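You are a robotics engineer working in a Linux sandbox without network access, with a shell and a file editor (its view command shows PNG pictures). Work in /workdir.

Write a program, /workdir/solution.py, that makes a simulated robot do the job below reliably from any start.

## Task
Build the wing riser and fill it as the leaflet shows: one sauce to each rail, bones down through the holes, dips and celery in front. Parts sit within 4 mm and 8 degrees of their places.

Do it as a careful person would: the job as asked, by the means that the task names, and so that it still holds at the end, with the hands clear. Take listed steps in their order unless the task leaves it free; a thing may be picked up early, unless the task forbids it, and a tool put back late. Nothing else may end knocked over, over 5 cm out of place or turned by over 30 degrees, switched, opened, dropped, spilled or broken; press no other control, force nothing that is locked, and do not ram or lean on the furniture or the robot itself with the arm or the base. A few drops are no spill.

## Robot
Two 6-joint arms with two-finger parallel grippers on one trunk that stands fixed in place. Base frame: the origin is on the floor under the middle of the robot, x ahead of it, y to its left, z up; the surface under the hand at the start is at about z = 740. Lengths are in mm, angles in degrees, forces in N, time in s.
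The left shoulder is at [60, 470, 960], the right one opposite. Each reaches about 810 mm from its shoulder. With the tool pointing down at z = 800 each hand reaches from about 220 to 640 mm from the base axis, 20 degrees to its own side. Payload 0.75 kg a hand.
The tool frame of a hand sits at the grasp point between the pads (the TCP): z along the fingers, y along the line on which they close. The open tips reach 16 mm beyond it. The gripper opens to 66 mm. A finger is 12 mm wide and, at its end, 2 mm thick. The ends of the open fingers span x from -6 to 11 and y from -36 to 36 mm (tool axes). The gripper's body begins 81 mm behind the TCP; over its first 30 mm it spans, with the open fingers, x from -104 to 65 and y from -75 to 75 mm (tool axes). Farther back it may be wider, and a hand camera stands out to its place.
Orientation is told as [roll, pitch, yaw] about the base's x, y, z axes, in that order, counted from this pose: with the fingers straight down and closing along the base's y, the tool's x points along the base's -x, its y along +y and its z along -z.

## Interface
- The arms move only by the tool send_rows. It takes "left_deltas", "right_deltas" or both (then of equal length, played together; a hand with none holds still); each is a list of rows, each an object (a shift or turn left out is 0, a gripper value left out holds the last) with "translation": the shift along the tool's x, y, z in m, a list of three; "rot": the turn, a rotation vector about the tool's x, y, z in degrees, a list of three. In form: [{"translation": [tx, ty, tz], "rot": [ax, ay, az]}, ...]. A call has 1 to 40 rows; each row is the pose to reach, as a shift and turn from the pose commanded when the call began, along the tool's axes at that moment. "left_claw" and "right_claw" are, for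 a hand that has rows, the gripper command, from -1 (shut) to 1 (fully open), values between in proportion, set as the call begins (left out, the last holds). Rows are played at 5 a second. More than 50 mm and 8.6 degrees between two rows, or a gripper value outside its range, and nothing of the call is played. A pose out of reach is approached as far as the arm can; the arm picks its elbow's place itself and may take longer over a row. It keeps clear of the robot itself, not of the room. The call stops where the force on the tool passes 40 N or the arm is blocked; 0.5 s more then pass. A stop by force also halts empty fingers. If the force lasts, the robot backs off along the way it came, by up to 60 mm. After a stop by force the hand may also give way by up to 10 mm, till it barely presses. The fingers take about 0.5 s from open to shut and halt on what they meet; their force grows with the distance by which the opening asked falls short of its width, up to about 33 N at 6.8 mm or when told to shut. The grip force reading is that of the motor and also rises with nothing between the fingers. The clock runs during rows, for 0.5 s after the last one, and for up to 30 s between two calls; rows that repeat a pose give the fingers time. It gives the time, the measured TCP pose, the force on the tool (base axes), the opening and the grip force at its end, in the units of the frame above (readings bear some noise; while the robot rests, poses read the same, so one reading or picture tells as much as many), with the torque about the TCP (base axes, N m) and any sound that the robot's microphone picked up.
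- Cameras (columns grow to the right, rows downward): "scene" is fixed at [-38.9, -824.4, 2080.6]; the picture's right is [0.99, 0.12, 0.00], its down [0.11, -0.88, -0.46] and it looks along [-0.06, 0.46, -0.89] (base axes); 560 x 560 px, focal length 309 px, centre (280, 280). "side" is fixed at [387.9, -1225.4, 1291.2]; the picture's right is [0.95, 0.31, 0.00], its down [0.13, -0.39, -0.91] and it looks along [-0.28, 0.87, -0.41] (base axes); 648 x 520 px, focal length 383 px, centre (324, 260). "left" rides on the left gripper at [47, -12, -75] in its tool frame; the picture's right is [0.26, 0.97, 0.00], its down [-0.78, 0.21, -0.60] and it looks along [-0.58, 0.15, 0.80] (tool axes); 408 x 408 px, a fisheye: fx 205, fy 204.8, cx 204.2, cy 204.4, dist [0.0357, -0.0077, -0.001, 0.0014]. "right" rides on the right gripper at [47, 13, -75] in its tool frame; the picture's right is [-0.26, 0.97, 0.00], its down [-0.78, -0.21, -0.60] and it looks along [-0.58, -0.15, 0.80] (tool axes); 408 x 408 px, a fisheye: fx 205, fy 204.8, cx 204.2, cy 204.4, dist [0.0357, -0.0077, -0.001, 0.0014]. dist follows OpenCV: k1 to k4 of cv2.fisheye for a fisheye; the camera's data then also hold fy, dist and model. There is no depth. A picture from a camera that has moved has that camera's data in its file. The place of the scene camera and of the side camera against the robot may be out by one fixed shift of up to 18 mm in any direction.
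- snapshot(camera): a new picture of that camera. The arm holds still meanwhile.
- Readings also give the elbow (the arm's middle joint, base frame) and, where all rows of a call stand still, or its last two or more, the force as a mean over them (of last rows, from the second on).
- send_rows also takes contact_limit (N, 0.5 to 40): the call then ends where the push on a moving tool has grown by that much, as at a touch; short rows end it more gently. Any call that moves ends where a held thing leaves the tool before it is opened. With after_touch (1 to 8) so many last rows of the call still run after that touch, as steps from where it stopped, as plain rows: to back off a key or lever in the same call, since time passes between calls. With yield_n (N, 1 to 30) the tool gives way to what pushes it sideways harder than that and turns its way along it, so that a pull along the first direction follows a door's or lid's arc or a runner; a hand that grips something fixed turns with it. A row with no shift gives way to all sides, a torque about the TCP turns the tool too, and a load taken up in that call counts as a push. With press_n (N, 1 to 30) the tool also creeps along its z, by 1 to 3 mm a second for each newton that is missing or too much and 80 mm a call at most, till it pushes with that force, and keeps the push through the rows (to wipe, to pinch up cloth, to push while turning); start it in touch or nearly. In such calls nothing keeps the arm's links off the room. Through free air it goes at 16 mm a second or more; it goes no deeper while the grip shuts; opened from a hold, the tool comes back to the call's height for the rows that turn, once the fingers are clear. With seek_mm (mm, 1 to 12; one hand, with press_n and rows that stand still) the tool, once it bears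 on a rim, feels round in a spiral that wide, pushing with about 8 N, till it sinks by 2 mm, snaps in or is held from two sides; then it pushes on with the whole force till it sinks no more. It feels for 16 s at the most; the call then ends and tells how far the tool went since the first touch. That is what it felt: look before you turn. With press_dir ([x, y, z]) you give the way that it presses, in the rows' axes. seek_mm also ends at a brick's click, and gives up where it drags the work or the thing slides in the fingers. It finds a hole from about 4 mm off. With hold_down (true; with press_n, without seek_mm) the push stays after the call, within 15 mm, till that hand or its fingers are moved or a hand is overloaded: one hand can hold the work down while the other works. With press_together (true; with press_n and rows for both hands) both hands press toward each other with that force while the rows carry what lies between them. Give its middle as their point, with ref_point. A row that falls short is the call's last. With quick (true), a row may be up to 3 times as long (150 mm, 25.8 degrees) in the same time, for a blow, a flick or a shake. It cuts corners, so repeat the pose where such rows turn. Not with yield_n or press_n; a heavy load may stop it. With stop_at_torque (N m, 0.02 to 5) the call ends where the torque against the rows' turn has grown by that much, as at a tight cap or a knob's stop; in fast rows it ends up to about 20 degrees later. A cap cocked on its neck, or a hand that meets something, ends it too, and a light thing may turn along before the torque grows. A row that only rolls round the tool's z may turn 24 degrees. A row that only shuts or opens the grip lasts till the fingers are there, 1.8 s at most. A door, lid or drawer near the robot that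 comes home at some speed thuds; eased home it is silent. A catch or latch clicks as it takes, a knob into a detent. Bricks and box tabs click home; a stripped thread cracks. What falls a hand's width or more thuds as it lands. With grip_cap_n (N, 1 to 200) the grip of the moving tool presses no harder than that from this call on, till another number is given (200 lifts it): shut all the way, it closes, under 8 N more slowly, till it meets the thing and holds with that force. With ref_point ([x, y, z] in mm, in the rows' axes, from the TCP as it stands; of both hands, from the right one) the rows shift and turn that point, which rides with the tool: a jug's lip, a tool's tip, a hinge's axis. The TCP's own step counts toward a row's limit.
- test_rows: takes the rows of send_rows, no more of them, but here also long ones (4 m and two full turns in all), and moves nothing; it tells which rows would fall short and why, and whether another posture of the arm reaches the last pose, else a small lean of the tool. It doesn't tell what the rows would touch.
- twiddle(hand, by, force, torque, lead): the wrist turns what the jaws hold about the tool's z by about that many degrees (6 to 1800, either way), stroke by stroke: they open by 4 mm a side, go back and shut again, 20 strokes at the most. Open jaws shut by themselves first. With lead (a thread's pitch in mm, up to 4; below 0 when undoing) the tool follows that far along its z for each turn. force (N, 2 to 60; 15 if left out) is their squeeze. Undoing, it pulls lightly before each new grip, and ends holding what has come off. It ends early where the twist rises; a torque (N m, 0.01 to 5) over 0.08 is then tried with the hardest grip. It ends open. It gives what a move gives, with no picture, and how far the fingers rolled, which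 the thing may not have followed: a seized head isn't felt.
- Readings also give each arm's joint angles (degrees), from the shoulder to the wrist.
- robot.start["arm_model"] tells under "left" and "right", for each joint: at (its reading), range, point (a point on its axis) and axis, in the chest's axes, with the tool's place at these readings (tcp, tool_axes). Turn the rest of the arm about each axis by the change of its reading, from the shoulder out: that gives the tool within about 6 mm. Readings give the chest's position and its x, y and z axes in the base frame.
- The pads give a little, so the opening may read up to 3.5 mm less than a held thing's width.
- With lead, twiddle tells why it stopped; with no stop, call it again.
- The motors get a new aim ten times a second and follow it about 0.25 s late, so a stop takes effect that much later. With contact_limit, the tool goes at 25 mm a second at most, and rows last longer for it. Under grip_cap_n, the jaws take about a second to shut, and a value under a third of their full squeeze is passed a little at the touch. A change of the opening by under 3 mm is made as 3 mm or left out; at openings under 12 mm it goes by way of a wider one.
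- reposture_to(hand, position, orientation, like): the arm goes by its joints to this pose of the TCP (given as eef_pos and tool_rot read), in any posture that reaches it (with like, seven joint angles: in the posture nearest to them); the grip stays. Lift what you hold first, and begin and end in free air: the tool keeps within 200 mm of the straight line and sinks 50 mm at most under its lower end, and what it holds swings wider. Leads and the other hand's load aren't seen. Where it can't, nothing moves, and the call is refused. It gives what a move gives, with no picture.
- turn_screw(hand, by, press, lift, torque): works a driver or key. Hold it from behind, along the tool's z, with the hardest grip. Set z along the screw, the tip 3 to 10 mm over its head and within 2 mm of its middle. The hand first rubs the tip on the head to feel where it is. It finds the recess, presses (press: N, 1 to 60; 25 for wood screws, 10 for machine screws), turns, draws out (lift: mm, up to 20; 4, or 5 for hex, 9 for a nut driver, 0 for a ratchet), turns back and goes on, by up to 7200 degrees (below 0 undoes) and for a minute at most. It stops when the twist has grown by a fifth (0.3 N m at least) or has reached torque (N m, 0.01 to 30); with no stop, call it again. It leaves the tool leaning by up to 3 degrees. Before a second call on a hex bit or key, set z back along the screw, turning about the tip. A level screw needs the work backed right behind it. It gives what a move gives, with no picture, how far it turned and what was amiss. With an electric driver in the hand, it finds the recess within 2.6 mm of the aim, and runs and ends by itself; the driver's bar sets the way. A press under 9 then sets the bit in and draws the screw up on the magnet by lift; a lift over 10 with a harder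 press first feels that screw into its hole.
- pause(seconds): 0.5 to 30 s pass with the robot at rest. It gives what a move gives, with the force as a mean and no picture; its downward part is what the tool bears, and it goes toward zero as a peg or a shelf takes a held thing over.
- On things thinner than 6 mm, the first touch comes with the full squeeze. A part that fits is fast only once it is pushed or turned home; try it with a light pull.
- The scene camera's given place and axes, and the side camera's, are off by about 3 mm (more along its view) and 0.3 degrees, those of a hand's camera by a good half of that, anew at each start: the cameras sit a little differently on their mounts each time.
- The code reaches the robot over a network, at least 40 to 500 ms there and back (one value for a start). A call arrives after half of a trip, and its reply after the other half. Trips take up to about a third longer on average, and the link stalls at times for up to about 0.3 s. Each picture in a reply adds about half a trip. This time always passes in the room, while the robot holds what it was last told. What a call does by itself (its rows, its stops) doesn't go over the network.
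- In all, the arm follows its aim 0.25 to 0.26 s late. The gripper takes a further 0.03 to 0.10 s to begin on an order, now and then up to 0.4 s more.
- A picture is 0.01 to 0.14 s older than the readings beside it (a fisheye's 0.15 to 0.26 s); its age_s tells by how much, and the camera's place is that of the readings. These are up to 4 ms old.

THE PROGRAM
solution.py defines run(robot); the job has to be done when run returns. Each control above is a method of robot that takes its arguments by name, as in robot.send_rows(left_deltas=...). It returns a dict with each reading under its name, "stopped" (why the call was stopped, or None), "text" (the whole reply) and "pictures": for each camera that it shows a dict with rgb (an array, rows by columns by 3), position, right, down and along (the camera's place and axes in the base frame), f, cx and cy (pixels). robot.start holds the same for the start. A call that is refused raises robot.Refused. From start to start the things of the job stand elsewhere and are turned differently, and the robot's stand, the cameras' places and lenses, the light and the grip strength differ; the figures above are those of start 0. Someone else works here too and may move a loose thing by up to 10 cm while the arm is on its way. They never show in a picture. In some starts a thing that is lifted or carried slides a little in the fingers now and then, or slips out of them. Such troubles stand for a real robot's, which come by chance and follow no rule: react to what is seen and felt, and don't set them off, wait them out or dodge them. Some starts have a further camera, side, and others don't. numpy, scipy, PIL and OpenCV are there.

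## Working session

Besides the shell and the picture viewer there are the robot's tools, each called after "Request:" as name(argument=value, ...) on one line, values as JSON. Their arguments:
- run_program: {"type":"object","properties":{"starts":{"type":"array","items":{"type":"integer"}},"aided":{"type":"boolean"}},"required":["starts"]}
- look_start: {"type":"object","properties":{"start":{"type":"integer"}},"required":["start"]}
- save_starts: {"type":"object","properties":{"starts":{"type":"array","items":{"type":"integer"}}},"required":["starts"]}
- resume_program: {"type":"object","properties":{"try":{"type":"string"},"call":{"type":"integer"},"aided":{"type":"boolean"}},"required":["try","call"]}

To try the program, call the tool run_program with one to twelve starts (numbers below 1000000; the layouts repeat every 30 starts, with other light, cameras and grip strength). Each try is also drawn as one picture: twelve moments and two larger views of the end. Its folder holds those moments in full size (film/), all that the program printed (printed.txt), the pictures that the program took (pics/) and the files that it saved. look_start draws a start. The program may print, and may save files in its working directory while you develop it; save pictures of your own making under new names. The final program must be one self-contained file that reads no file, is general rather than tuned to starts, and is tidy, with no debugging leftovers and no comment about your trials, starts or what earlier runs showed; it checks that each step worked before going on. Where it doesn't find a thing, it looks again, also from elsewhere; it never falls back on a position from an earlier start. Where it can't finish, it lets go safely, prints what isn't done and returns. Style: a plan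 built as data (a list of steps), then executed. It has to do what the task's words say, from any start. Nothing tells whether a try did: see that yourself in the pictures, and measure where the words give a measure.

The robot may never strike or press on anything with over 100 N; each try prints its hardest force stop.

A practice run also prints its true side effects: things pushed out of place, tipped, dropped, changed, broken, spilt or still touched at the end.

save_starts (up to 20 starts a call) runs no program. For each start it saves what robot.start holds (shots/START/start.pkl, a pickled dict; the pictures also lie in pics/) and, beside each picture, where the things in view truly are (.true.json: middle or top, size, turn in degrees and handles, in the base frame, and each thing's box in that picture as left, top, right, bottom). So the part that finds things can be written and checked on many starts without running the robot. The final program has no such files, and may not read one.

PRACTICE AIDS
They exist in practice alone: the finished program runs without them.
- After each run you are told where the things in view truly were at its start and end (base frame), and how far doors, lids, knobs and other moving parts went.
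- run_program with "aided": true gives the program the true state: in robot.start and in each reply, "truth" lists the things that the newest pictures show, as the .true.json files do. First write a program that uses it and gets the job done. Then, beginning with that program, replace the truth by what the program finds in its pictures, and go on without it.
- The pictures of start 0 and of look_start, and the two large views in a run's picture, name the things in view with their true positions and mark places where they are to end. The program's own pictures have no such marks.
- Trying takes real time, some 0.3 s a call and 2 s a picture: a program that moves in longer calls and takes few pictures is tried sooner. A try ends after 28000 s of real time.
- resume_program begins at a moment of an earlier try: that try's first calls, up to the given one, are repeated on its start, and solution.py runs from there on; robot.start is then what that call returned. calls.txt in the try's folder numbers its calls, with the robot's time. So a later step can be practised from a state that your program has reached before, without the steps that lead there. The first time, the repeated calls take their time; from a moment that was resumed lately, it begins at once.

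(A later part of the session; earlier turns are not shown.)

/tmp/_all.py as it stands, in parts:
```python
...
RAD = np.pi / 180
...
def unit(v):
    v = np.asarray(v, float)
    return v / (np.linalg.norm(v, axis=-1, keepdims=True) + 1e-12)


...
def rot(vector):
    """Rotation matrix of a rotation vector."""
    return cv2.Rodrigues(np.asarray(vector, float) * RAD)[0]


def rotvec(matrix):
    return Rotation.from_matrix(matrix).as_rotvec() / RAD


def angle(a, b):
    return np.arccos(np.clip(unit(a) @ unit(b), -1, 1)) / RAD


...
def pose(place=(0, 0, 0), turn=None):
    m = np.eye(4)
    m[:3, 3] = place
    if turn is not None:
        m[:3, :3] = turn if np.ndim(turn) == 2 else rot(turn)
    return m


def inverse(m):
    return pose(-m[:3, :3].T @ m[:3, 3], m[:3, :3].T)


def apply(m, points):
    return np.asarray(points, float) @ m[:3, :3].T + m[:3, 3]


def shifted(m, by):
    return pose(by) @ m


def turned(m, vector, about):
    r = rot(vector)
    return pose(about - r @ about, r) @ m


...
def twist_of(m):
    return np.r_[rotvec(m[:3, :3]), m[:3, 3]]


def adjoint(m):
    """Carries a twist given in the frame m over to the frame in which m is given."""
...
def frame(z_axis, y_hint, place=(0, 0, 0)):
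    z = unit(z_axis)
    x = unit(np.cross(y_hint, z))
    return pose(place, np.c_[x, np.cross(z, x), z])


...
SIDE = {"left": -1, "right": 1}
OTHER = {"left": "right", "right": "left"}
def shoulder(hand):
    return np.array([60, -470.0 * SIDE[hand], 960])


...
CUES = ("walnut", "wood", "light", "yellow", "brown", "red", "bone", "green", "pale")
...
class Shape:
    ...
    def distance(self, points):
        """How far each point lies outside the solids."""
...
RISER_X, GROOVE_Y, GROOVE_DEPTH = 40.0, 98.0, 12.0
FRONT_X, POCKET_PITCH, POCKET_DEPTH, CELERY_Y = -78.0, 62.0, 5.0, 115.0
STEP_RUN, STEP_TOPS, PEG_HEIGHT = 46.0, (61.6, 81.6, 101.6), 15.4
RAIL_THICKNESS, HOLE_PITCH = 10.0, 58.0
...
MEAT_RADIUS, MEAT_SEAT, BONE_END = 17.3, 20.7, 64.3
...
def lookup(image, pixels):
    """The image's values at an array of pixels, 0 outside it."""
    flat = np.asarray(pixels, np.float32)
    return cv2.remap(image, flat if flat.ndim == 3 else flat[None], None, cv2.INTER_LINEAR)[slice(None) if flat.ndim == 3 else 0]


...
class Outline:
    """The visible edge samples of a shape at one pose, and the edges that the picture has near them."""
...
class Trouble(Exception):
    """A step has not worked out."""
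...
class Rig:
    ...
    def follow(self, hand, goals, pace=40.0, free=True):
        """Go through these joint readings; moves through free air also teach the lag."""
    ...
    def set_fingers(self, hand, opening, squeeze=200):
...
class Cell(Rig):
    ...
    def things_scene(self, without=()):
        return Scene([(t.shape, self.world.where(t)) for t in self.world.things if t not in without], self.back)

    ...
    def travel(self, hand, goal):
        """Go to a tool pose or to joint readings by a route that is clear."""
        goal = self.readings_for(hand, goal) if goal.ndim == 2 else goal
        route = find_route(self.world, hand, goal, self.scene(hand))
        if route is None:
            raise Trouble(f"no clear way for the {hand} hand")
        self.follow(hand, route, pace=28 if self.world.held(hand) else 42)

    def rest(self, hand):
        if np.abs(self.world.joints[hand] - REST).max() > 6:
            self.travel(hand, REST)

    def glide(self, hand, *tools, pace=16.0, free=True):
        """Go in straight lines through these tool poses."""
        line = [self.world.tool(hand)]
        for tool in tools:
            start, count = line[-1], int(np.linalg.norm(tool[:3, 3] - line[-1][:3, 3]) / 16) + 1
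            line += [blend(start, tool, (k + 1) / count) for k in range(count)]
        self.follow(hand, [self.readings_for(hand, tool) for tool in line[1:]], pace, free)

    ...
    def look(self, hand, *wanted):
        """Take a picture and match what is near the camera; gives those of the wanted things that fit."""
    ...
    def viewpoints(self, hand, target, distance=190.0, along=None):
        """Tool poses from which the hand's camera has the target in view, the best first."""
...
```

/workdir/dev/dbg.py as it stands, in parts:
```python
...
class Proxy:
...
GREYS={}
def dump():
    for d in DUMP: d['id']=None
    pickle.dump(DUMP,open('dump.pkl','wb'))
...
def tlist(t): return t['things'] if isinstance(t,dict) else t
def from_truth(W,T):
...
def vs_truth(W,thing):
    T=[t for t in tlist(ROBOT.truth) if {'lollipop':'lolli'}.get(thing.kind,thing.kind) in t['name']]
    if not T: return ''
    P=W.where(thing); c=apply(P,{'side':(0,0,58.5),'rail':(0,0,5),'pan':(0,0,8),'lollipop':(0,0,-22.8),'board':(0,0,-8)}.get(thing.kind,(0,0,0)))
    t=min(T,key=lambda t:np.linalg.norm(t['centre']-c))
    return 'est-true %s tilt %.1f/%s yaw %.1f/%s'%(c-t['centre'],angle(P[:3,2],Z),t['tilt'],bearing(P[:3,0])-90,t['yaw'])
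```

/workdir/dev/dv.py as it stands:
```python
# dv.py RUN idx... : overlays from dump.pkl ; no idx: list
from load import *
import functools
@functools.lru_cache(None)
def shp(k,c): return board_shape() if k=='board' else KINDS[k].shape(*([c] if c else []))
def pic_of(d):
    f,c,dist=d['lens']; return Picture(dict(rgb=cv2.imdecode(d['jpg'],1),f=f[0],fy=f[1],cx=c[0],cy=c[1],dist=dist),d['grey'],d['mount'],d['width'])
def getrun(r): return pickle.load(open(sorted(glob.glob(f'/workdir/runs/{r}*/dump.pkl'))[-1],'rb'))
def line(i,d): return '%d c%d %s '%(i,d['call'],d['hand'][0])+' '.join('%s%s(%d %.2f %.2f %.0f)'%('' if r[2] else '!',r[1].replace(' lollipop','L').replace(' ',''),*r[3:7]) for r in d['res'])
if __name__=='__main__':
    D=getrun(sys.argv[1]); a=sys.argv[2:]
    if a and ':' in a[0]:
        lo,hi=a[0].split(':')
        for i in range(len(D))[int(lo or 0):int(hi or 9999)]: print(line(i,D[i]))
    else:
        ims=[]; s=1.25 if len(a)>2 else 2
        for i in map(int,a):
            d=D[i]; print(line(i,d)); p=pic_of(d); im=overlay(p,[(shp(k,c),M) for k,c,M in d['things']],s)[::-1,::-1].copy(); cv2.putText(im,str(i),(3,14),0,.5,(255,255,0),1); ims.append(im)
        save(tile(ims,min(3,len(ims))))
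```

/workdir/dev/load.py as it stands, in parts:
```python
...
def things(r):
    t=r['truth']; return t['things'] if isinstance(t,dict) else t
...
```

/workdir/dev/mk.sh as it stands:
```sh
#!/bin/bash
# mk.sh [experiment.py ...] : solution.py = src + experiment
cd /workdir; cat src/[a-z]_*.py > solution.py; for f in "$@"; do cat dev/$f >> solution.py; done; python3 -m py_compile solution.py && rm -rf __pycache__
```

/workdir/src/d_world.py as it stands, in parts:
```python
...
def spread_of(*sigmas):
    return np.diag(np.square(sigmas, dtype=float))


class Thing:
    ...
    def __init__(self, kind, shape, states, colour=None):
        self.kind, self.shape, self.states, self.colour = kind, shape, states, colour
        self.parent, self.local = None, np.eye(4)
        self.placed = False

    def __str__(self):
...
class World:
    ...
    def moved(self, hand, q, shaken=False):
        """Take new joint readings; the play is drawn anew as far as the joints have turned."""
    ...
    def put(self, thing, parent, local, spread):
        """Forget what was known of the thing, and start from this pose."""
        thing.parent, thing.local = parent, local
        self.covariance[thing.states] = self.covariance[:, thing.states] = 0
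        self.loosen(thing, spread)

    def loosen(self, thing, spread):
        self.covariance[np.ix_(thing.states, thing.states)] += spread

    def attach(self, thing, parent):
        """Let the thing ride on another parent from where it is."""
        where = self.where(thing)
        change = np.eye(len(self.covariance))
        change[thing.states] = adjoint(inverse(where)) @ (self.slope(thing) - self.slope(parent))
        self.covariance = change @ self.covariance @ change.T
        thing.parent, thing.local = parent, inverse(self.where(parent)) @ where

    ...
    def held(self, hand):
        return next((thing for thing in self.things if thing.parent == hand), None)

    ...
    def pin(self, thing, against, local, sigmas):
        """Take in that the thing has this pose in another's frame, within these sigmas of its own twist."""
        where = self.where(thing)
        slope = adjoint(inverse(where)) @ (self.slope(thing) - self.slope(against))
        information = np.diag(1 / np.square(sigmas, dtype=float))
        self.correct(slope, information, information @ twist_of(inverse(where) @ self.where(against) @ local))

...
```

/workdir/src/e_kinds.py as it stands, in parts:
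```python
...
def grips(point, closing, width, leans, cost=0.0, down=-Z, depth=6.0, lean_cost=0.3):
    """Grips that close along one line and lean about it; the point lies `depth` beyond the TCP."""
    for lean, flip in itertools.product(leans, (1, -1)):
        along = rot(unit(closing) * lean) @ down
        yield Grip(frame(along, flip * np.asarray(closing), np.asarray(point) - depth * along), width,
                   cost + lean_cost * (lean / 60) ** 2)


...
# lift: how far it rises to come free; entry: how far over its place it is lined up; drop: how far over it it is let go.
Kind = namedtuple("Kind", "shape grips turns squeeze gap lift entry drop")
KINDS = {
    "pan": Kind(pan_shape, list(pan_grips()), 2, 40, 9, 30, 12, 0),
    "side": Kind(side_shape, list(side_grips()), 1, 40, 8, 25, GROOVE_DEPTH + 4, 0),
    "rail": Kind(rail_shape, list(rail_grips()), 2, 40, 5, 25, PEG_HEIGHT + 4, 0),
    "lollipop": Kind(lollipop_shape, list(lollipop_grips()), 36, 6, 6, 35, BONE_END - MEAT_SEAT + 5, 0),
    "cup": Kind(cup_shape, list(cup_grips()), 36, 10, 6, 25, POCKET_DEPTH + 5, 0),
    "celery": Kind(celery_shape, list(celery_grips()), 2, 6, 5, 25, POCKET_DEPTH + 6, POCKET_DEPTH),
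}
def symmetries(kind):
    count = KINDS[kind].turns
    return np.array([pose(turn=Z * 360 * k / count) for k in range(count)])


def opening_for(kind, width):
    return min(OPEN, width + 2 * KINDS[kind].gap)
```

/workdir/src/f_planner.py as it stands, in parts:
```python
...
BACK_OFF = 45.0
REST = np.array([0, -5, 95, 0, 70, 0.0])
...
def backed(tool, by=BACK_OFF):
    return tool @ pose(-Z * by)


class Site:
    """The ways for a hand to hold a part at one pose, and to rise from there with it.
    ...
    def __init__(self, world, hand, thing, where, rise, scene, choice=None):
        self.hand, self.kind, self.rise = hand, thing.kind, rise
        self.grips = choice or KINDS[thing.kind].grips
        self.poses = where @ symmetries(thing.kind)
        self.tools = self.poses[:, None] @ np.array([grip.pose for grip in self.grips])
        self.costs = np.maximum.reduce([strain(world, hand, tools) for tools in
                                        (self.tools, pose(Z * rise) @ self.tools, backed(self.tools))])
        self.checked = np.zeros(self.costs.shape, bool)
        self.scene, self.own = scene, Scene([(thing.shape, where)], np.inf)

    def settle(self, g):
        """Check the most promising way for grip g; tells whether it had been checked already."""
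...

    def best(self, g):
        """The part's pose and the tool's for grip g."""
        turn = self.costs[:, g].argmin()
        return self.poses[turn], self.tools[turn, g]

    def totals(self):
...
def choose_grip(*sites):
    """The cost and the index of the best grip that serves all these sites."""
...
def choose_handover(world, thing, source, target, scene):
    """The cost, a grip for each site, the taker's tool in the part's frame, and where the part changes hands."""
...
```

View /tmp/v.png

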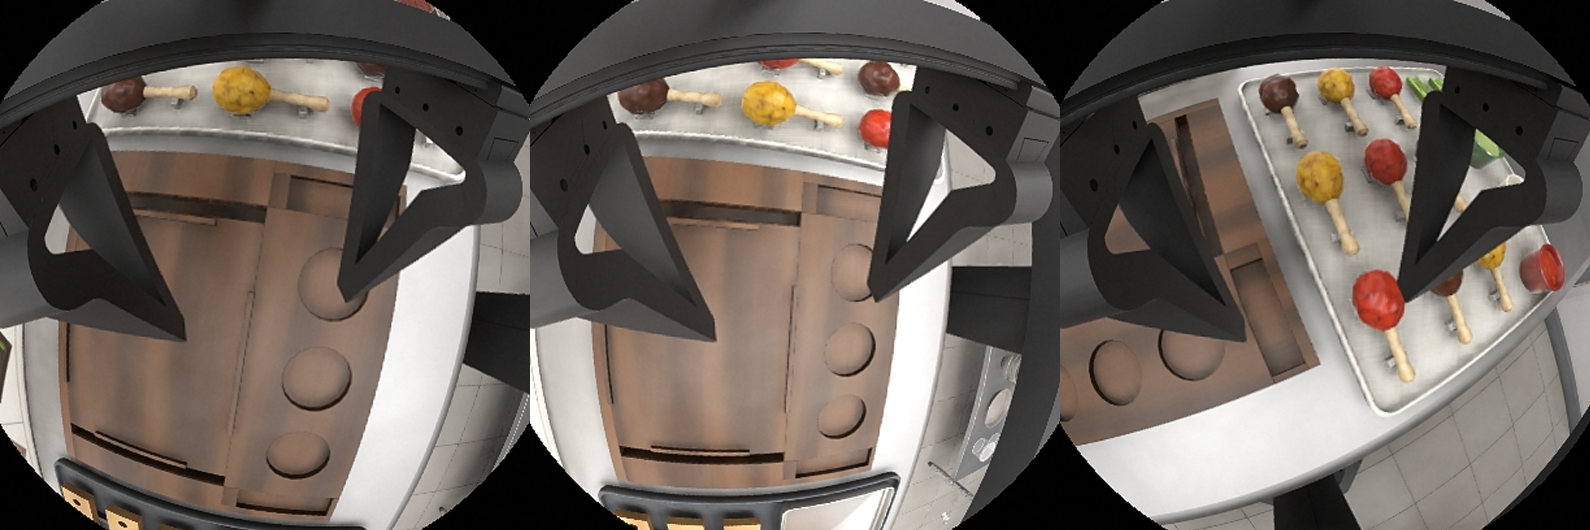

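```bash
cd /workdir; cat > src/i_worker.py <<'EOF'
# ---------------------------------------------------------------- taking and putting down

GRIPPED = (0.7, 2.5, 0.7, 1.5, 0.4, 1.5)
CARRIED = (0.2, 1.0, 0.2, 0.5, 0.1, 0.5)
LET_GO = (1.5, 1.5, 1.0, 1.0, 1.0, 1.0)


class Lost(Trouble):
    """A part is not where it was thought to be."""


def in_tool_axes(local, sigmas):
    change = adjoint(inverse(local))
    return change @ spread_of(*sigmas) @ change.T


def miss(thing, where, seat):
    """How far a part is from its seat: sideways, upward, and in degrees."""
    off = where[:3, 3] - seat[:3, 3]
    if KINDS[thing.kind].turns > 2:
        return np.hypot(*off[:2]), off[2], angle(where[:3, 2], seat[:3, 2])
    turns = [np.linalg.norm(rotvec((inverse(seat @ turn) @ where)[:3, :3])) for turn in symmetries(thing.kind)]
    return np.hypot(*off[:2]), off[2], min(turns)


class Worker(Cell):
    """Takes parts, passes them from hand to hand and puts them down, looking as it goes."""

    def sight(self, hand, thing, *beside):
        if thing not in self.look(hand, thing, *beside):
            raise Lost(f"the {thing} is not where it was")

    def take(self, hand, thing, grip):
        """Close the hand on a part that lies somewhere or that the other hand holds."""
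        world = self.world

        def tool(by):
            return backed(world.where(thing) @ grip.pose, by)

        self.set_fingers(hand, opening_for(thing.kind, grip.width))
        self.travel(hand, tool(BACK_OFF))
        self.sight(hand, thing)
        self.settle(hand, tool(BACK_OFF), 3.5, up_and_down=5)
        self.glide(hand, tool(20))
        self.look(hand, thing)
        self.glide(hand, tool(0))
        self.look(hand, thing)
        self.settle(hand, tool(0), 1.6, tries=3, up_and_down=1.8)
        self.set_fingers(hand, 0, KINDS[thing.kind].squeeze)
        if not -5 < world.widths[hand] - grip.width < 3.5:
            self.let_go(hand, thing.kind, grip.width)
            raise Lost(f"the {hand} hand missed the {thing}")
        local = inverse(world.tool(hand)) @ world.where(thing)
        pads = local @ grip.pose
        local = shifted(turned(local, np.cross(pads[:3, 1], Y) / RAD, pads[:3, 3]), -Y * pads[1, 3])
        world.put(thing, hand, local, in_tool_axes(local, GRIPPED))

    def let_go(self, hand, kind, width):
        self.set_fingers(hand, opening_for(kind, width))
        self.glide(hand, backed(self.world.tool(hand)), free=False)

    def check_hold(self, hand, *beside):
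        """See how the part sits in the fingers."""
        thing = self.world.held(hand)
        self.world.loosen(thing, in_tool_axes(thing.local, CARRIED))
        return thing in self.look(hand, thing, *beside)

    def pick_up(self, hand, thing, grip):
        self.take(hand, thing, grip)
        self.glide(hand, shifted(self.world.tool(hand), Z * KINDS[thing.kind].lift), free=False)
        self.check_hold(hand)

    def hand_over(self, giver, thing, grip, meeting_pose):
        world, width = self.world, self.world.widths[giver]
        self.travel(giver, meeting_pose @ inverse(thing.local))
        self.check_hold(giver)
        self.take(OTHER[giver], thing, grip)
        self.let_go(giver, thing.kind, width)
        self.rest(giver)
        self.check_hold(OTHER[giver])

    def put_down(self, hand, thing, seat, carriers):
        """Line the held part up over its seat, lower it, and let go once it is seen to be in."""
        world, kind, width = self.world, KINDS[thing.kind], self.world.widths[hand]

        def tool(height):
            return shifted(seat(), Z * height) @ inverse(thing.local)

        self.travel(hand, tool(kind.entry + 14))
        for attempt in range(5):
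            self.check_hold(hand, *carriers)
            self.glide(hand, tool(kind.entry + 5))
            self.look(hand, thing, *carriers)
            self.glide(hand, tool(kind.entry))
            self.settle(hand, tool(kind.entry - 1), kind.play, tries=5)
            self.note_state("over", hand, thing, seat())
            self.glide(hand, tool(kind.drop - 2), pace=8, free=False)
            world.moved(hand, world.joints[hand], shaken=True)
            self.check_hold(hand, *carriers)
            sideways, height, tilt = miss(thing, world.where(thing), seat())
            self.note_state("down", hand, thing, seat())
            if height < kind.drop + 2.2 and sideways < 3 and tilt < 5:
                break
            self.glide(hand, shifted(world.tool(hand), Z * (kind.entry + 12 - height)), free=False)
        else:
            raise Trouble(f"the {thing} doesn't go into its place")
        self.set_fingers(hand, opening_for(thing.kind, width))
        world.attach(thing, self.board)
        world.loosen(thing, spread_of(*LET_GO))
        world.pin(thing, self.board, inverse(world.where(self.board)) @ seat(), (3, 3, 3, 3, 3, 1.5))
        self.glide(hand, backed(world.tool(hand)), free=False)
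        self.look(hand, thing, *carriers)
        self.note_state("free", hand, thing, seat())


EOF
cat > src/k_job.py <<'EOF'
# ---------------------------------------------------------------- the job

Step = namedtuple("Step", "kind colour place")
Transfer = namedtuple("Transfer", "cost thing picker grip placer second_grip meeting_pose turn")


def build_plan(board):
    """The leaflet's steps, with each part's place on the board; of like places, the one hardest to reach comes first."""
    def hardest_first(places):
        return sorted(places, key=lambda place: -min(np.linalg.norm(apply(board, place) - shoulder(hand)) for hand in SIDE))

    rails = [np.array([RISER_X + (k - 1) * STEP_RUN, 0, top - GROOVE_DEPTH]) for k, top in enumerate(STEP_TOPS)]
    plan = [("pan", None, (RISER_X, 0, 0))]
    plan += [("side", None, (RISER_X, y, -GROOVE_DEPTH)) for y in (-GROOVE_Y, GROOVE_Y)]
    plan += [("rail", None, place) for place in rails]
    for colour, rail in zip(("yellow", "brown", "red"), rails[::-1]):
        holes = [rail + (0, k * HOLE_PITCH, RAIL_THICKNESS + MEAT_SEAT) for k in (0, 1, -1)]
        plan += [("lollipop", colour, place) for place in hardest_first(holes)]
    plan += [("cup", colour, (FRONT_X, k * POCKET_PITCH, -POCKET_DEPTH)) for k, colour in ((1, "pale"), (0, "red"), (-1, "green"))]
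    plan += [("celery", None, (FRONT_X, y, -POCKET_DEPTH)) for y in (CELERY_Y, -CELERY_Y)]
    return [Step(kind, colour, pose(place)) for kind, colour, place in plan]


class Job(Worker):
    """Chooses a part, a hand and a grip for each step, and carries it out."""

    def placed(self, kind):
        return [thing for thing in self.world.things if thing.kind == kind and thing.step]

    def carriers(self, step):
        if step.kind == "rail":
            return self.placed("side")
        if step.kind == "lollipop":
            return [rail for rail in self.placed("rail") if abs(rail.step.place[0, 3] - step.place[0, 3]) < 1]
        return [self.board]

    def seat(self, step):
        """Where a step's part belongs, going by where the parts that carry it have been seen."""
        place = step.place
        if step.kind == "rail":
            right, left = [apply(side.local @ inverse(side.step.place), place[:3, 3] + Y * side.step.place[1, 3])
                           for side in sorted(self.carriers(step), key=lambda side: side.step.place[1, 3])]
            place = frame(Z, left - right, (left + right) / 2)
        if step.kind == "lollipop":
            rail = self.carriers(step)[0]
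            holes = apply(rail.local, [(0, k * HOLE_PITCH, RAIL_THICKNESS + MEAT_SEAT) for k in (-1, 0, 1)])
            place = pose(min(holes, key=lambda hole: np.linalg.norm(hole - place[:3, 3])))
        return self.world.where(self.board) @ place

    def candidates(self, step):
        """The parts worth planning for: the nearest rail, and of food the piece that suits the place's distance."""
        world = self.world
        free = [t for t in world.things if (t.kind, t.colour) == step[:2] and not t.step]
        if step.kind == "rail":
            return [min(free, key=lambda thing: world.where(thing)[0, 3])]
        if step.kind == "lollipop":
            def far(where):
                return np.linalg.norm(where[:3, 3] - shoulder("right"))
            rank = sum(far(self.seat(other)) < far(self.seat(step)) - 1 for other in self.todo if other[:2] == step[:2])
            return [sorted(free, key=lambda thing: far(world.where(thing)))[min(rank, len(free) - 1)]]
        return free

    def transfers(self, step, thing):
        world, kind, scene, seat = self.world, KINDS[thing.kind], self.things_scene([thing]), self.seat(step)
        where = world.where(thing)
        sources = {hand: Site(world, hand, thing, where, kind.lift, scene) for hand in SIDE}
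        targets = {hand: Site(world, hand, thing, shifted(seat, Z * kind.drop), kind.entry - kind.drop, scene) for hand in SIDE}
        easiest = np.inf
        for hand in SIDE:
            cost, g = choose_grip(sources[hand], targets[hand])
            easiest = min(easiest, cost)
            first = sources[hand].turn(g)
            yield Transfer(cost, thing, hand, sources[hand].grip(g), hand, None, None, targets[hand].turn(g) @ inverse(first))
        for hand in SIDE if easiest > 2 else ():
            source, target = sources[hand], targets[OTHER[hand]]
            cost, g, h, taking, meeting_pose = choose_handover(world, thing, source, target, scene)
            if np.isfinite(cost):
                first = source.turn(g)
                second = target.grips[h]._replace(pose=first @ taking)
                yield Transfer(cost + 2, thing, hand, source.grip(g), OTHER[hand], second, meeting_pose @ inverse(first),
                               target.grip(h).pose @ inverse(second.pose))

    def carry_out(self, step):
        way = min((way for thing in self.candidates(step) for way in self.transfers(step, thing)), key=lambda way: way.cost)
        self.note_way(way)
        if np.isinf(way.cost):
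            raise Trouble(f"no hand can bring the {way.thing} to its place")
        self.rest(OTHER[way.picker])
        self.pick_up(way.picker, way.thing, way.grip)
        if way.placer != way.picker:
            self.hand_over(way.picker, way.thing, way.second_grip, way.meeting_pose)
        self.put_down(way.placer, way.thing, lambda: self.seat(step) @ way.turn, self.carriers(step))
        way.thing.step = step


EOF
python3 - <<'EOF'
import re
p='/workdir/src/d_world.py'; s=open(p).read(); s=s.replace("        self.placed = False\n","        self.step = None\n"); open(p,'w').write(s)
p='/workdir/src/f_planner.py'; s=open(p).read()
s=s.replace('''        self.poses = where @ symmetries(thing.kind)
        self.tools = self.poses[:, None] @ np.array([grip.pose for grip in self.grips])''','''        self.turns = symmetries(thing.kind)
        self.tools = where @ self.turns[:, None] @ np.array([grip.pose for grip in self.grips])''')
s=s.replace('''    def best(self, g):
        """The part's pose and the tool's for grip g."""
        turn = self.costs[:, g].argmin()
        return self.poses[turn], self.tools[turn, g]
''','''    def turn(self, g):
        """The turn of the part, of those that leave it the same, that suits grip g best."""
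        return self.turns[self.costs[:, g].argmin()]

    def grip(self, g):
        return self.grips[g]._replace(pose=self.turn(g) @ self.grips[g].pose)
''')
open(p,'w').write(s)
p='/workdir/src/e_kinds.py'; s=open(p).read()
s=s.replace('"shape grips turns squeeze gap lift entry drop"','"shape grips turns squeeze gap lift entry play drop"')
s=s.replace("30, 12, 0)","30, 10, 1.0, 0)").replace("GROOVE_DEPTH + 4, 0)","GROOVE_DEPTH + 4, 0.6, 0)").replace("PEG_HEIGHT + 4, 0)","PEG_HEIGHT + 4, 0.9, 0)").replace("MEAT_SEAT + 5, 0)","MEAT_SEAT + 5, 1.2, 0)").replace("POCKET_DEPTH + 5, 0)","POCKET_DEPTH + 5, 1.0, 0)").replace("POCKET_DEPTH + 6, POCKET_DEPTH)","POCKET_DEPTH + 6, 1.3, POCKET_DEPTH)")
s=s.replace("36, 6, 6, 35","36, 5, 6, 35")
open(p,'w').write(s)
EOF
cat >> dev/dbg.py <<'EOF'
def note_state(self,tag,hand,thing,seat):
    W=self.world; d=twist_of(inverse(seat)@W.where(thing)); 
    off=W.where(thing)[:3,3]-seat[:3,3]
    print('   c%d %s %s off %s rot %s w%.1f F%s'%(ROBOT.calls,tag,thing,off,d[:3],W.widths[hand],np.round(self.reply[hand+'_ft_force'])),vs_truth(W,thing) if tag=='free' else '')
def note_way(self,way):
    W=self.world; T=W.where(way.thing)@way.grip.pose
    print('c%d t%.0f cpu%.0f %s %s>%s cost %.1f lean %.0f at %s'%(ROBOT.calls,self.reply['time'],time.process_time(),way.thing,way.picker[0],way.placer[0],way.cost,angle(T[:3,2],-Z),way.grip.pose[:3,3]))
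Worker.note_state=note_state; Worker.note_way=note_way
EOF
cat > dev/ex7.py <<'EOF'
import traceback
def run(robot):
    global ROBOT
    ROBOT=Proxy(robot); job=Job(ROBOT); GREYS.update(job.greys); W=job.world
    from_truth(W,tlist(robot.start['truth'])); job.board=W.things[0]
    job.back=max(t.local[0,3] for t in W.things if t.kind=='rail')+70
    try:
        for h in SIDE: job.follow(h,[REST])
        for h in SIDE:
            for az in (-70,0,70):
                c=W.where(job.board)[:3,3]
                way=rot(Z*az)@unit((c-shoulder(h))*[1,1,0])*.6-Z
                job.travel(h,next(job.viewpoints(h,c-Y*SIDE[h]*40,230,way)))
                print(h,len(job.look(h,job.board)))
            job.rest(h)
        job.todo=build_plan(W.where(job.board))[:NSTEPS]
        while job.todo:
            job.carry_out(job.todo[0]); job.todo.pop(0)
    except Exception: print(traceback.format_exc()[-600:])
    dump()
NSTEPS=3
EOF
dev/mk.sh dbg.py ex7.py
```

```text
(no output)
```

Request:
run_program(starts=[0], aided=true)

```text
start 0: the program ran to its end; ended at 163 s after 117 calls; force stops 0; side effects: wings side is still touched; picture: runs/011_start0/film.png
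truly, at the start (base frame, mm): wing riser board middle [499.0, 7.0, 752.0], turned -93.0 degrees; drip pan middle [415.0, 268.0, 752.0], turned -90.0 degrees; stepped side middle [419.0, 427.0, 802.0], turned -90.0 degrees; stepped side middle [419.0, 383.0, 802.0], turned -90.0 degrees; wing rail middle [520.0, 315.0, 757.0], turned -90.0 degrees; buffalo chicken lollipop middle [501.0, -248.0, 760.0], turned -92.0 degrees; buffalo chicken lollipop middle [599.0, -312.0, 760.0], turned -92.0 degrees; buffalo chicken lollipop middle [404.0, -184.0, 760.0], turned -92.0 degrees; wing rail middle [576.0, 315.0, 757.0], turned -90.0 degrees; barbecue chicken lollipop middle [603.0, -192.0, 760.0], turned -92.0 degrees; barbecue chicken lollipop middle [401.0, -244.0, 760.0], turned -92.0 degrees; barbecue chicken lollipop middle [499.0, -308.0, 760.0], turned -92.0 degrees; wing rail middle [632.0, 315.0, 757.0], turned -90.0 degrees; lemon chicken lollipop middle [399.0, -304.0, 760.0], turned -92.0 degrees; lemon chicken lollipop middle [503.0, -188.0, 760.0], turned -92.0 degrees; lemon chicken lollipop middle [601.0, -251.0, 760.0], turned -92.0 degrees
truly, at the end (base frame, mm): wing riser board middle [503.0, 9.0, 752.0], turned -92.0 degrees; drip pan middle [543.0, 6.0, 768.0], turned 87.0 degrees; stepped side middle [536.0, -91.0, 833.0], turned -93.0 degrees; stepped side middle [419.0, 383.0, 802.0], turned -90.0 degrees; wing rail middle [520.0, 315.0, 757.0], turned -90.0 degrees; buffalo chicken lollipop middle [501.0, -248.0, 760.0], turned -92.0 degrees; buffalo chicken lollipop middle [599.0, -312.0, 760.0], turned -92.0 degrees; buffalo chicken lollipop middle [404.0, -184.0, 760.0], turned -92.0 degrees; wing rail middle [576.0, 315.0, 757.0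], turned -90.0 degrees; barbecue chicken lollipop middle [603.0, -192.0, 760.0], turned -92.0 degrees; barbecue chicken lollipop middle [401.0, -244.0, 760.0], turned -92.0 degrees; barbecue chicken lollipop middle [499.0, -308.0, 760.0], turned -92.0 degrees; wing rail middle [632.0, 315.0, 757.0], turned -90.0 degrees; lemon chicken lollipop middle [399.0, -304.0, 760.0], turned -92.0 degrees; lemon chicken lollipop middle [503.0, -188.0, 760.0], turned -92.0 degrees; lemon chicken lollipop middle [601.0, -251.0, 760.0], turned -92.0 degrees
left 1
left 1
left 1
right 1
right 1
right 1
c18 t35 cpu3 pan l>l cost 0.5 lean 30 at [62.5 -5.5 17.5]
   c34 over pan off [0.3 0.2 8.9] rot [-0.2  0.2 -0.2] w2.4 F[ 1. -0.  0.] 
   c36 down pan off [-0.3 -0.2 -0.6] rot [ 1.1 -0.2 -0. ] w2.4 F[-1.  1.  5.] 
   c39 free pan off [-0.1 -0.   0.6] rot [ 1.1 -0.4 -0.1] w20.4 F[ 6. -4. -2.] est-true [-0.5  1.2  0.6] tilt 1.2/0 yaw 87.1/87.0
c39 t65 cpu4 side l>r cost 2.7 lean 36 at [39.5  0.  86.5]
   c76 over side off [-0.5 -0.2 13.9] rot [-0.3  0.1 -0.1] w7.9 F[-0. -0. -2.] 
   c78 down side off [5.2 1.2 8.3] rot [-0.3 -1.   0.2] w8.1 F[-7. -6. 10.] 
   c85 over side off [ 0.1  0.2 15.7] rot [ 0.1 -0.1 -0.2] w8.1 F[ 3.  4. -3.] 
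   c87 down side off [ 3.7 -0.2  5.5] rot [0.2 2.4 0.1] w8.1 F[-0. -3.  6.] 
   c94 over side off [-0.6 -0.4 14.1] rot [-0.1  0.1  0.1] w7.9 F[ 3.  4. -3.] 
   c96 down side off [5.9 0.5 7.5] rot [ 0.3 -1.1 -0. ] w8.1 F[-1. -4.  7.] 
   c102 over side off [ 0.4  0.4 15.8] rot [-0.1 -0.2  0.1] w7.9 F[0. 2. 0.] 
   c104 down side off [4.5 0.9 7.2] rot [ 0.2 -1.  -0. ] w8.1 F[-3. -4.  7.] 
   c114 over side off [ 0.   0.9 16.1] rot [ 0.2 -0.1 -0.1] w7.9 F[-3. -3.  1.] 
   c116 down side off [3.5 0.5 7. ] rot [-0.2 -1.  -0.2] w8.1 F[-5. -6.  8.] 
Traceback (most recent call last):
  File "solution.py", line 1588, in run
    job.carry_out(job.todo[0]); job.todo.pop(0)
    ~~~~~~~~~~~~~^^^^^^^^^^^^^
  File "solution.py", line 1508, in carry_out
    self.put_down(way.placer, way.thing, lambda: self.seat(step) @ way.turn, self.carriers(step))
    ~~~~~~~~~~~~~^^^^^^^^^^^^^^^^^^^^^^^^^^^^^^^^^^^^^^^^^^^^^^^^^^^^^^^^^^^^^^^^^^^^^^^^^^^^^^^^
  File "solution.py", line 1407, in put_down
    raise Trouble(f"the {thing} doesn't go into its place")
<run_path>.Trouble: the side doesn't go into its place
```

```bash
cd /workdir/dev; python3 dv.py 011 0:40 | cut -c1-220; python3 dv.py 011 17 20 23 25 26 27 >/dev/null
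```

```text
0 c6 l !rail(0 0.00 0.00 0) board(458 0.84 0.97 1) rail(81 0.88 1.00 9) pan(34 0.97 1.00 1) rail(81 0.52 1.00 3) !side(0 0.00 0.00 0)
1 c8 l pan(51 0.96 1.00 1) board(425 0.86 0.99 5) rail(60 0.58 1.00 2) !rail(0 0.00 0.00 0) !rail(0 0.00 0.00 0) !side(0 0.00 0.00 0)
2 c10 l pan(42 0.98 1.00 0) board(399 0.88 0.99 4) rail(76 0.66 1.00 25)
3 c13 r redL(40 0.93 1.00 0) board(403 0.88 0.96 3)
4 c15 r redL(15 1.00 1.00 0) board(388 0.78 0.96 1) yellowL(54 0.93 0.99 0) !brownL(0 0.00 0.00 0) redL(36 0.86 0.97 0)
5 c17 r yellowL(12 0.75 0.98 0) board(453 0.78 0.92 3) brownL(50 0.90 0.96 0) !redL(0 0.00 0.00 0) redL(46 0.93 0.98 3) yellowL(48 0.90 0.99 0) brownL(33 0.97 0.96 1)
6 c21 l rail(154 0.73 0.99 2) pan(112 0.97 1.00 13) !board(59 0.76 0.25 2) rail(165 1.00 1.00 17) !side(51 0.37 0.40 0) rail(147 0.97 1.00 6) !side(0 0.00 0.00 0)
7 c23 l rail(143 0.89 0.98 1) pan(70 1.00 1.00 4) rail(150 0.95 1.00 2) board(21 0.95 0.55 0) !side(50 0.32 0.37 0) rail(126 0.90 0.99 4) !side(0 0.00 0.00 0)
8 c25 l rail(125 0.98 0.96 1) pan(64 0.97 1.00 1) rail(130 0.65 0.99 1) !side(26 0.46 0.52 0) !board(18 0.39 0.27 0) !rail(88 0.39 1.00 0) !side(0 0.00 0.00 0)
9 c29 l rail(145 0.79 1.00 0) pan(35 0.97 1.00 0) rail(156 0.97 1.00 1) !board(0 0.00 0.00 0) side(17 0.88 0.92 1) rail(164 0.97 0.99 1) !side(0 0.00 0.00 0)
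10 c31 l !rail(0 0.00 0.00 0) pan(37 0.92 1.00 0) board(181 0.82 0.92 1) !rail(0 0.00 0.00 0) !rail(0 0.00 0.00 0) !yellowL(0 0.00 0.00 0) redL(25 0.68 0.91 2) !brownL(0 0.00 0.00 0)
11 c33 l !rail(0 0.00 0.00 0) pan(36 0.97 1.00 0) board(181 0.82 0.94 2) !rail(0 0.00 0.00 0) !rail(0 0.00 0.00 0) !yellowL(0 0.00 0.00 0) redL(20 0.70 0.90 1) !brownL(0 0.00 0.00 0)
12 c36 l !rail(0 0.00 0.00 0) pan(36 0.97 1.00 1) board(192 0.77 0.95 2) !rail(0 0.00 0.00 0) !rail(0 0.00 0.00 0) !yellowL(0 0.00 0.00 0) !redL(0 0.00 0.00 0) !brownL(0 0.00 0.00 0)
13 c39 l !rail(0 0.00 0.00 0) pan(114 0.66 1.00 0) board(297 0.71 0.57 1) !rail(0 0.00 0.00 0) !rail(0 0.00 0.00 0) !yellowL(0 0.00 0.00 0)
14 c42 l side(90 0.73 0.83 2) side(114 0.70 0.98 1) rail(42 0.95 1.00 2) rail(34 0.79 0.99 0) rail(30 1.00 1.00 0) !board(0 0.00 0.00 0)
15 c44 l side(95 0.72 0.82 1) side(130 0.77 0.94 0) rail(39 0.90 1.00 1) rail(34 1.00 1.00 0) rail(22 0.91 1.00 1) !board(0 0.00 0.00 0)
16 c46 l side(95 0.73 0.76 1) side(143 0.75 0.95 2) rail(37 0.68 1.00 1) rail(36 1.00 0.99 0) !rail(11 1.00 0.97 0) !board(0 0.00 0.00 0)
17 c50 l side(83 0.65 0.75 0) side(102 0.64 0.93 3) rail(41 1.00 1.00 0) rail(26 0.69 1.00 2) !rail(0 0.00 0.00 0) !board(0 0.00 0.00 0)
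18 c52 l board(191 0.79 1.00 1) side(100 0.68 0.95 1) pan(69 0.99 1.00 6) !rail(0 0.00 0.00 0) !rail(0 0.00 0.00 0) !rail(0 0.00 0.00 0)
19 c55 r board(135 0.81 0.98 0) side(107 0.73 0.97 3) pan(26 1.00 1.00 1)
20 c58 r board(125 0.83 0.98 0) side(113 0.70 0.88 2) pan(23 1.00 1.00 0)
21 c60 r board(106 0.84 0.99 0) side(115 0.70 0.88 3) pan(18 1.00 1.00 1)
22 c67 r board(108 0.84 1.00 0) side(73 0.79 0.91 0) pan(12 1.00 1.00 0)
23 c69 r pan(27 0.96 1.00 1) side(73 0.79 0.70 1) board(38 0.47 0.88 0) yellowL(45 0.96 0.81 1) !brownL(0 0.00 0.00 0) redL(20 0.80 0.82 0) brownL(35 0.83 0.83 2) !yellowL(0 0.00 0.00 0)
24 c71 r pan(26 0.88 1.00 0) !side(75 0.68 0.54 0) board(40 0.53 0.94 1) yellowL(49 0.82 0.79 0) redL(20 0.85 0.79 0) brownL(35 0.80 0.87 0) !yellowL(0 0.00 0.00 0) !brownL(0 0.00 0.00 0)
25 c78 r pan(26 0.88 1.00 3) side(44 0.64 0.58 1) board(22 0.77 0.90 1) yellowL(44 0.77 0.63 10) redL(17 0.88 0.74 2) brownL(39 0.72 0.77 2) !yellowL(0 0.00 0.00 0) !brownL(0 0.00 0.00 0)
26 c80 r pan(27 0.93 1.00 1) side(71 0.85 0.62 2) !board(38 0.34 0.93 0) yellowL(41 0.90 0.68 3) redL(16 0.81 0.76 0) brownL(37 0.78 0.78 2) !yellowL(0 0.00 0.00 0) yellowL(45 0.89 0.85 1)
27 c82 r pan(26 0.88 1.00 1) side(71 0.73 0.60 0) board(41 0.51 0.94 5) yellowL(46 0.80 0.67 2) redL(22 0.86 0.81 0) brownL(38 0.76 0.79 2) !yellowL(0 0.00 0.00 0) !brownL(0 0.00 0.00 0)
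28 c87 r pan(25 0.92 1.00 2) !side(47 0.47 0.54 2) !board(41 0.39 0.92 1) yellowL(42 0.79 0.67 5) redL(18 0.94 0.70 2) brownL(38 0.74 0.85 0) !yellowL(0 0.00 0.00 0) yellowL(36 0.78 0.73 1)
29 c89 r pan(25 0.88 1.00 1) side(72 0.78 0.65 8) !board(37 0.27 0.96 1) yellowL(41 0.83 0.70 1) redL(18 0.83 0.82 0) brownL(35 0.71 0.82 0) !yellowL(0 0.00 0.00 0) yellowL(49 0.92 0.92 1)
30 c91 r pan(25 1.00 1.00 1) !side(74 0.54 0.49 1) !board(38 0.45 0.91 3) yellowL(40 0.82 0.65 1) redL(14 0.71 0.74 0) brownL(39 0.74 0.79 0) !yellowL(0 0.00 0.00 0) !brownL(0 0.00 0.00 0)
31 c96 r pan(22 0.82 1.00 1) !side(50 0.38 0.42 15) !board(42 0.31 0.79 1) yellowL(38 0.74 0.67 2) redL(13 0.69 0.63 0) brownL(38 0.66 0.80 0) !yellowL(0 0.00 0.00 0) yellowL(27 0.89 0.72 0)
32 c98 r pan(25 0.84 1.00 0) !side(82 0.63 0.49 11) !board(34 0.26 0.77 1) yellowL(35 0.66 0.63 0) redL(13 1.00 0.74 0) brownL(37 0.73 0.79 0) !brownL(0 0.00 0.00 0) yellowL(38 0.76 0.83 0)
33 c100 r pan(24 0.96 1.00 1) !side(80 0.51 0.42 12) !board(39 0.28 0.74 2) yellowL(41 0.83 0.67 0) redL(16 0.81 0.80 0) brownL(38 0.68 0.75 0) !yellowL(0 0.00 0.00 0) !brownL(0 0.00 0.00 0)
34 c104 r pan(19 0.84 1.00 0) !side(51 0.31 0.42 9) !board(39 0.36 0.76 0) yellowL(39 0.74 0.63 1) redL(13 0.62 0.71 0) brownL(38 0.68 0.80 0) !yellowL(0 0.00 0.00 0) !brownL(0 0.00 0.00 0)
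35 c106 r pan(23 0.87 1.00 0) !side(84 0.64 0.50 10) !board(37 0.35 0.73 4) yellowL(39 0.82 0.66 1) redL(15 0.87 0.71 0) brownL(38 0.71 0.75 0) !yellowL(0 0.00 0.00 0) !brownL(0 0.00 0.00 0)
36 c108 r pan(24 0.96 1.00 0) !side(85 0.52 0.44 8) board(35 0.46 0.75 4) yellowL(47 0.81 0.67 1) redL(18 0.83 0.77 0) brownL(36 0.64 0.75 0) !yellowL(0 0.00 0.00 0) !brownL(0 0.00 0.00 0)
37 c116 r pan(21 0.86 1.00 0) !side(52 0.33 0.40 6) !board(44 0.30 0.74 1) yellowL(43 0.70 0.67 1) redL(16 0.88 0.76 0) brownL(35 0.69 0.80 0) !yellowL(0 0.00 0.00 0) !brownL(0 0.00 0.00 0)
```

View /tmp/v.png

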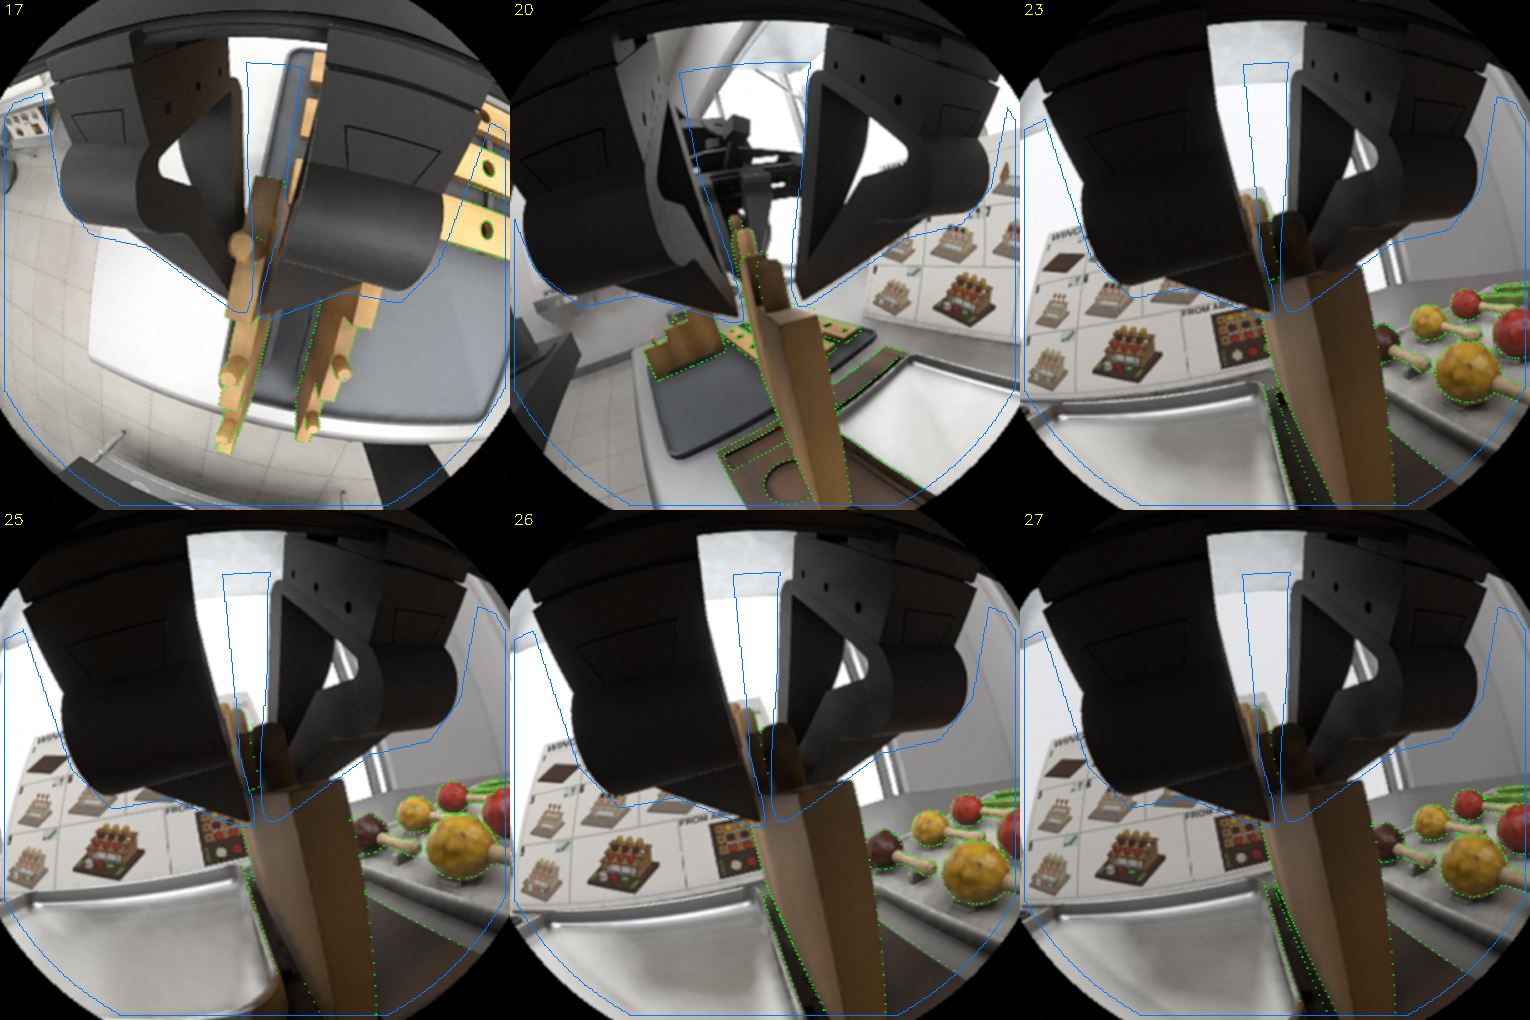

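```bash
cd /workdir/dev; cat > cu.py <<'EOF'
from dv import *
def stats(D,idx,kind,colour=None):
  for i in idx:
    d=D[i]; p=pic_of(d); B=[(shp(k,c),M) for k,c,M in d['things']]
    sm=cv2.GaussianBlur(p.rgb.astype(np.float32),(0,0),.8); f=np.log(sm/d['grey']+6); u,v=f[...,0]-f[...,1],f[...,1]-f[...,2]
    for j,(k,c,M) in enumerate(d['things']):
        if k!=kind or (colour and c!=colour): continue
        o=Outline(p,*B[j],B[:j]+B[j+1:],np.eye(6)*.01)
        if o.count<15: continue
        for cue in np.unique(o.cue):
            px=(o.pixels-o.normal*3)[o.cue==cue]; U,V,L=[lookup(x.astype(np.float32),px) for x in (u,v,f.mean(2))]
            pc=lambda x:np.percentile(x,[5,25,50,75,95])
            print(i,k,c,CUES[cue],len(px),'hue',pc(np.arctan2(V,U)/RAD).round(),'str',pc(np.hypot(U,V)),'lev',pc(L).round(1))
if __name__=='__main__': stats(getrun(sys.argv[1]),map(int,sys.argv[3:]),sys.argv[2])
EOF
python3 cu.py 011 side 15 20 24 30 36; python3 cu.py 011 board 6 13 24 30
```

```text
15 side None wood 129 hue [51. 53. 56. 59. 62.] str [0.33 0.36 0.38 0.41 0.49] lev [4.5 4.6 4.9 5.1 5.3]
15 side None wood 97 hue [47. 51. 56. 58. 61.] str [0.3  0.32 0.36 0.42 0.55] lev [4.2 4.5 4.8 5.2 5.3]
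20 side None wood 119 hue [49. 52. 54. 56. 59.] str [0.26 0.34 0.38 0.42 0.52] lev [4.1 4.3 4.6 4.6 4.8]
20 side None wood 60 hue [36. 51. 58. 59. 61.] str [0.08 0.28 0.49 0.52 0.56] lev [3.7 3.8 4.2 4.3 4.5]
24 side None wood 75 hue [43. 48. 50. 53. 60.] str [0.18 0.22 0.24 0.34 0.55] lev [3.4 4.  4.3 4.6 4.8]
30 side None wood 74 hue [45. 48. 49. 52. 58.] str [0.16 0.22 0.22 0.27 0.53] lev [3.8 4.  4.3 4.7 4.8]
36 side None wood 74 hue [41. 48. 49. 51. 59.] str [0.1  0.22 0.23 0.27 0.55] lev [3.7 3.9 4.2 4.6 4.8]
6 board None walnut 18 hue [30. 34. 37. 41. 46.] str [0.2  0.21 0.23 0.25 0.26] lev [3.2 3.2 3.3 3.3 3.4]
6 board None light 42 hue [35. 37. 38. 40. 43.] str [0.21 0.25 0.28 0.32 0.38] lev [3.7 4.1 4.2 4.3 4.3]
13 board None walnut 128 hue [-116. -100.   23.   34.   37.] str [0.01 0.02 0.12 0.23 0.3 ] lev [4.6 4.8 4.9 5.2 5.3]
13 board None light 166 hue [22. 29. 32. 36. 40.] str [0.11 0.16 0.21 0.26 0.33] lev [4.6 4.7 4.8 4.9 5.1]
24 board None walnut 15 hue [29. 31. 35. 36. 44.] str [0.13 0.14 0.14 0.16 0.28] lev [3.9 3.9 4.  4.1 4.4]
24 board None light 25 hue [26. 30. 33. 36. 41.] str [0.07 0.09 0.12 0.13 0.16] lev [3.4 3.5 3.6 3.8 4.3]
30 board None walnut 14 hue [27. 33. 33. 36. 44.] str [0.1  0.11 0.11 0.13 0.26] lev [3.9 3.9 4.1 4.2 4.3]
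30 board None light 24 hue [23. 28. 30. 35. 40.] str [0.07 0.08 0.09 0.1  0.17] lev [3.4 3.6 3.7 3.8 4.3]
```

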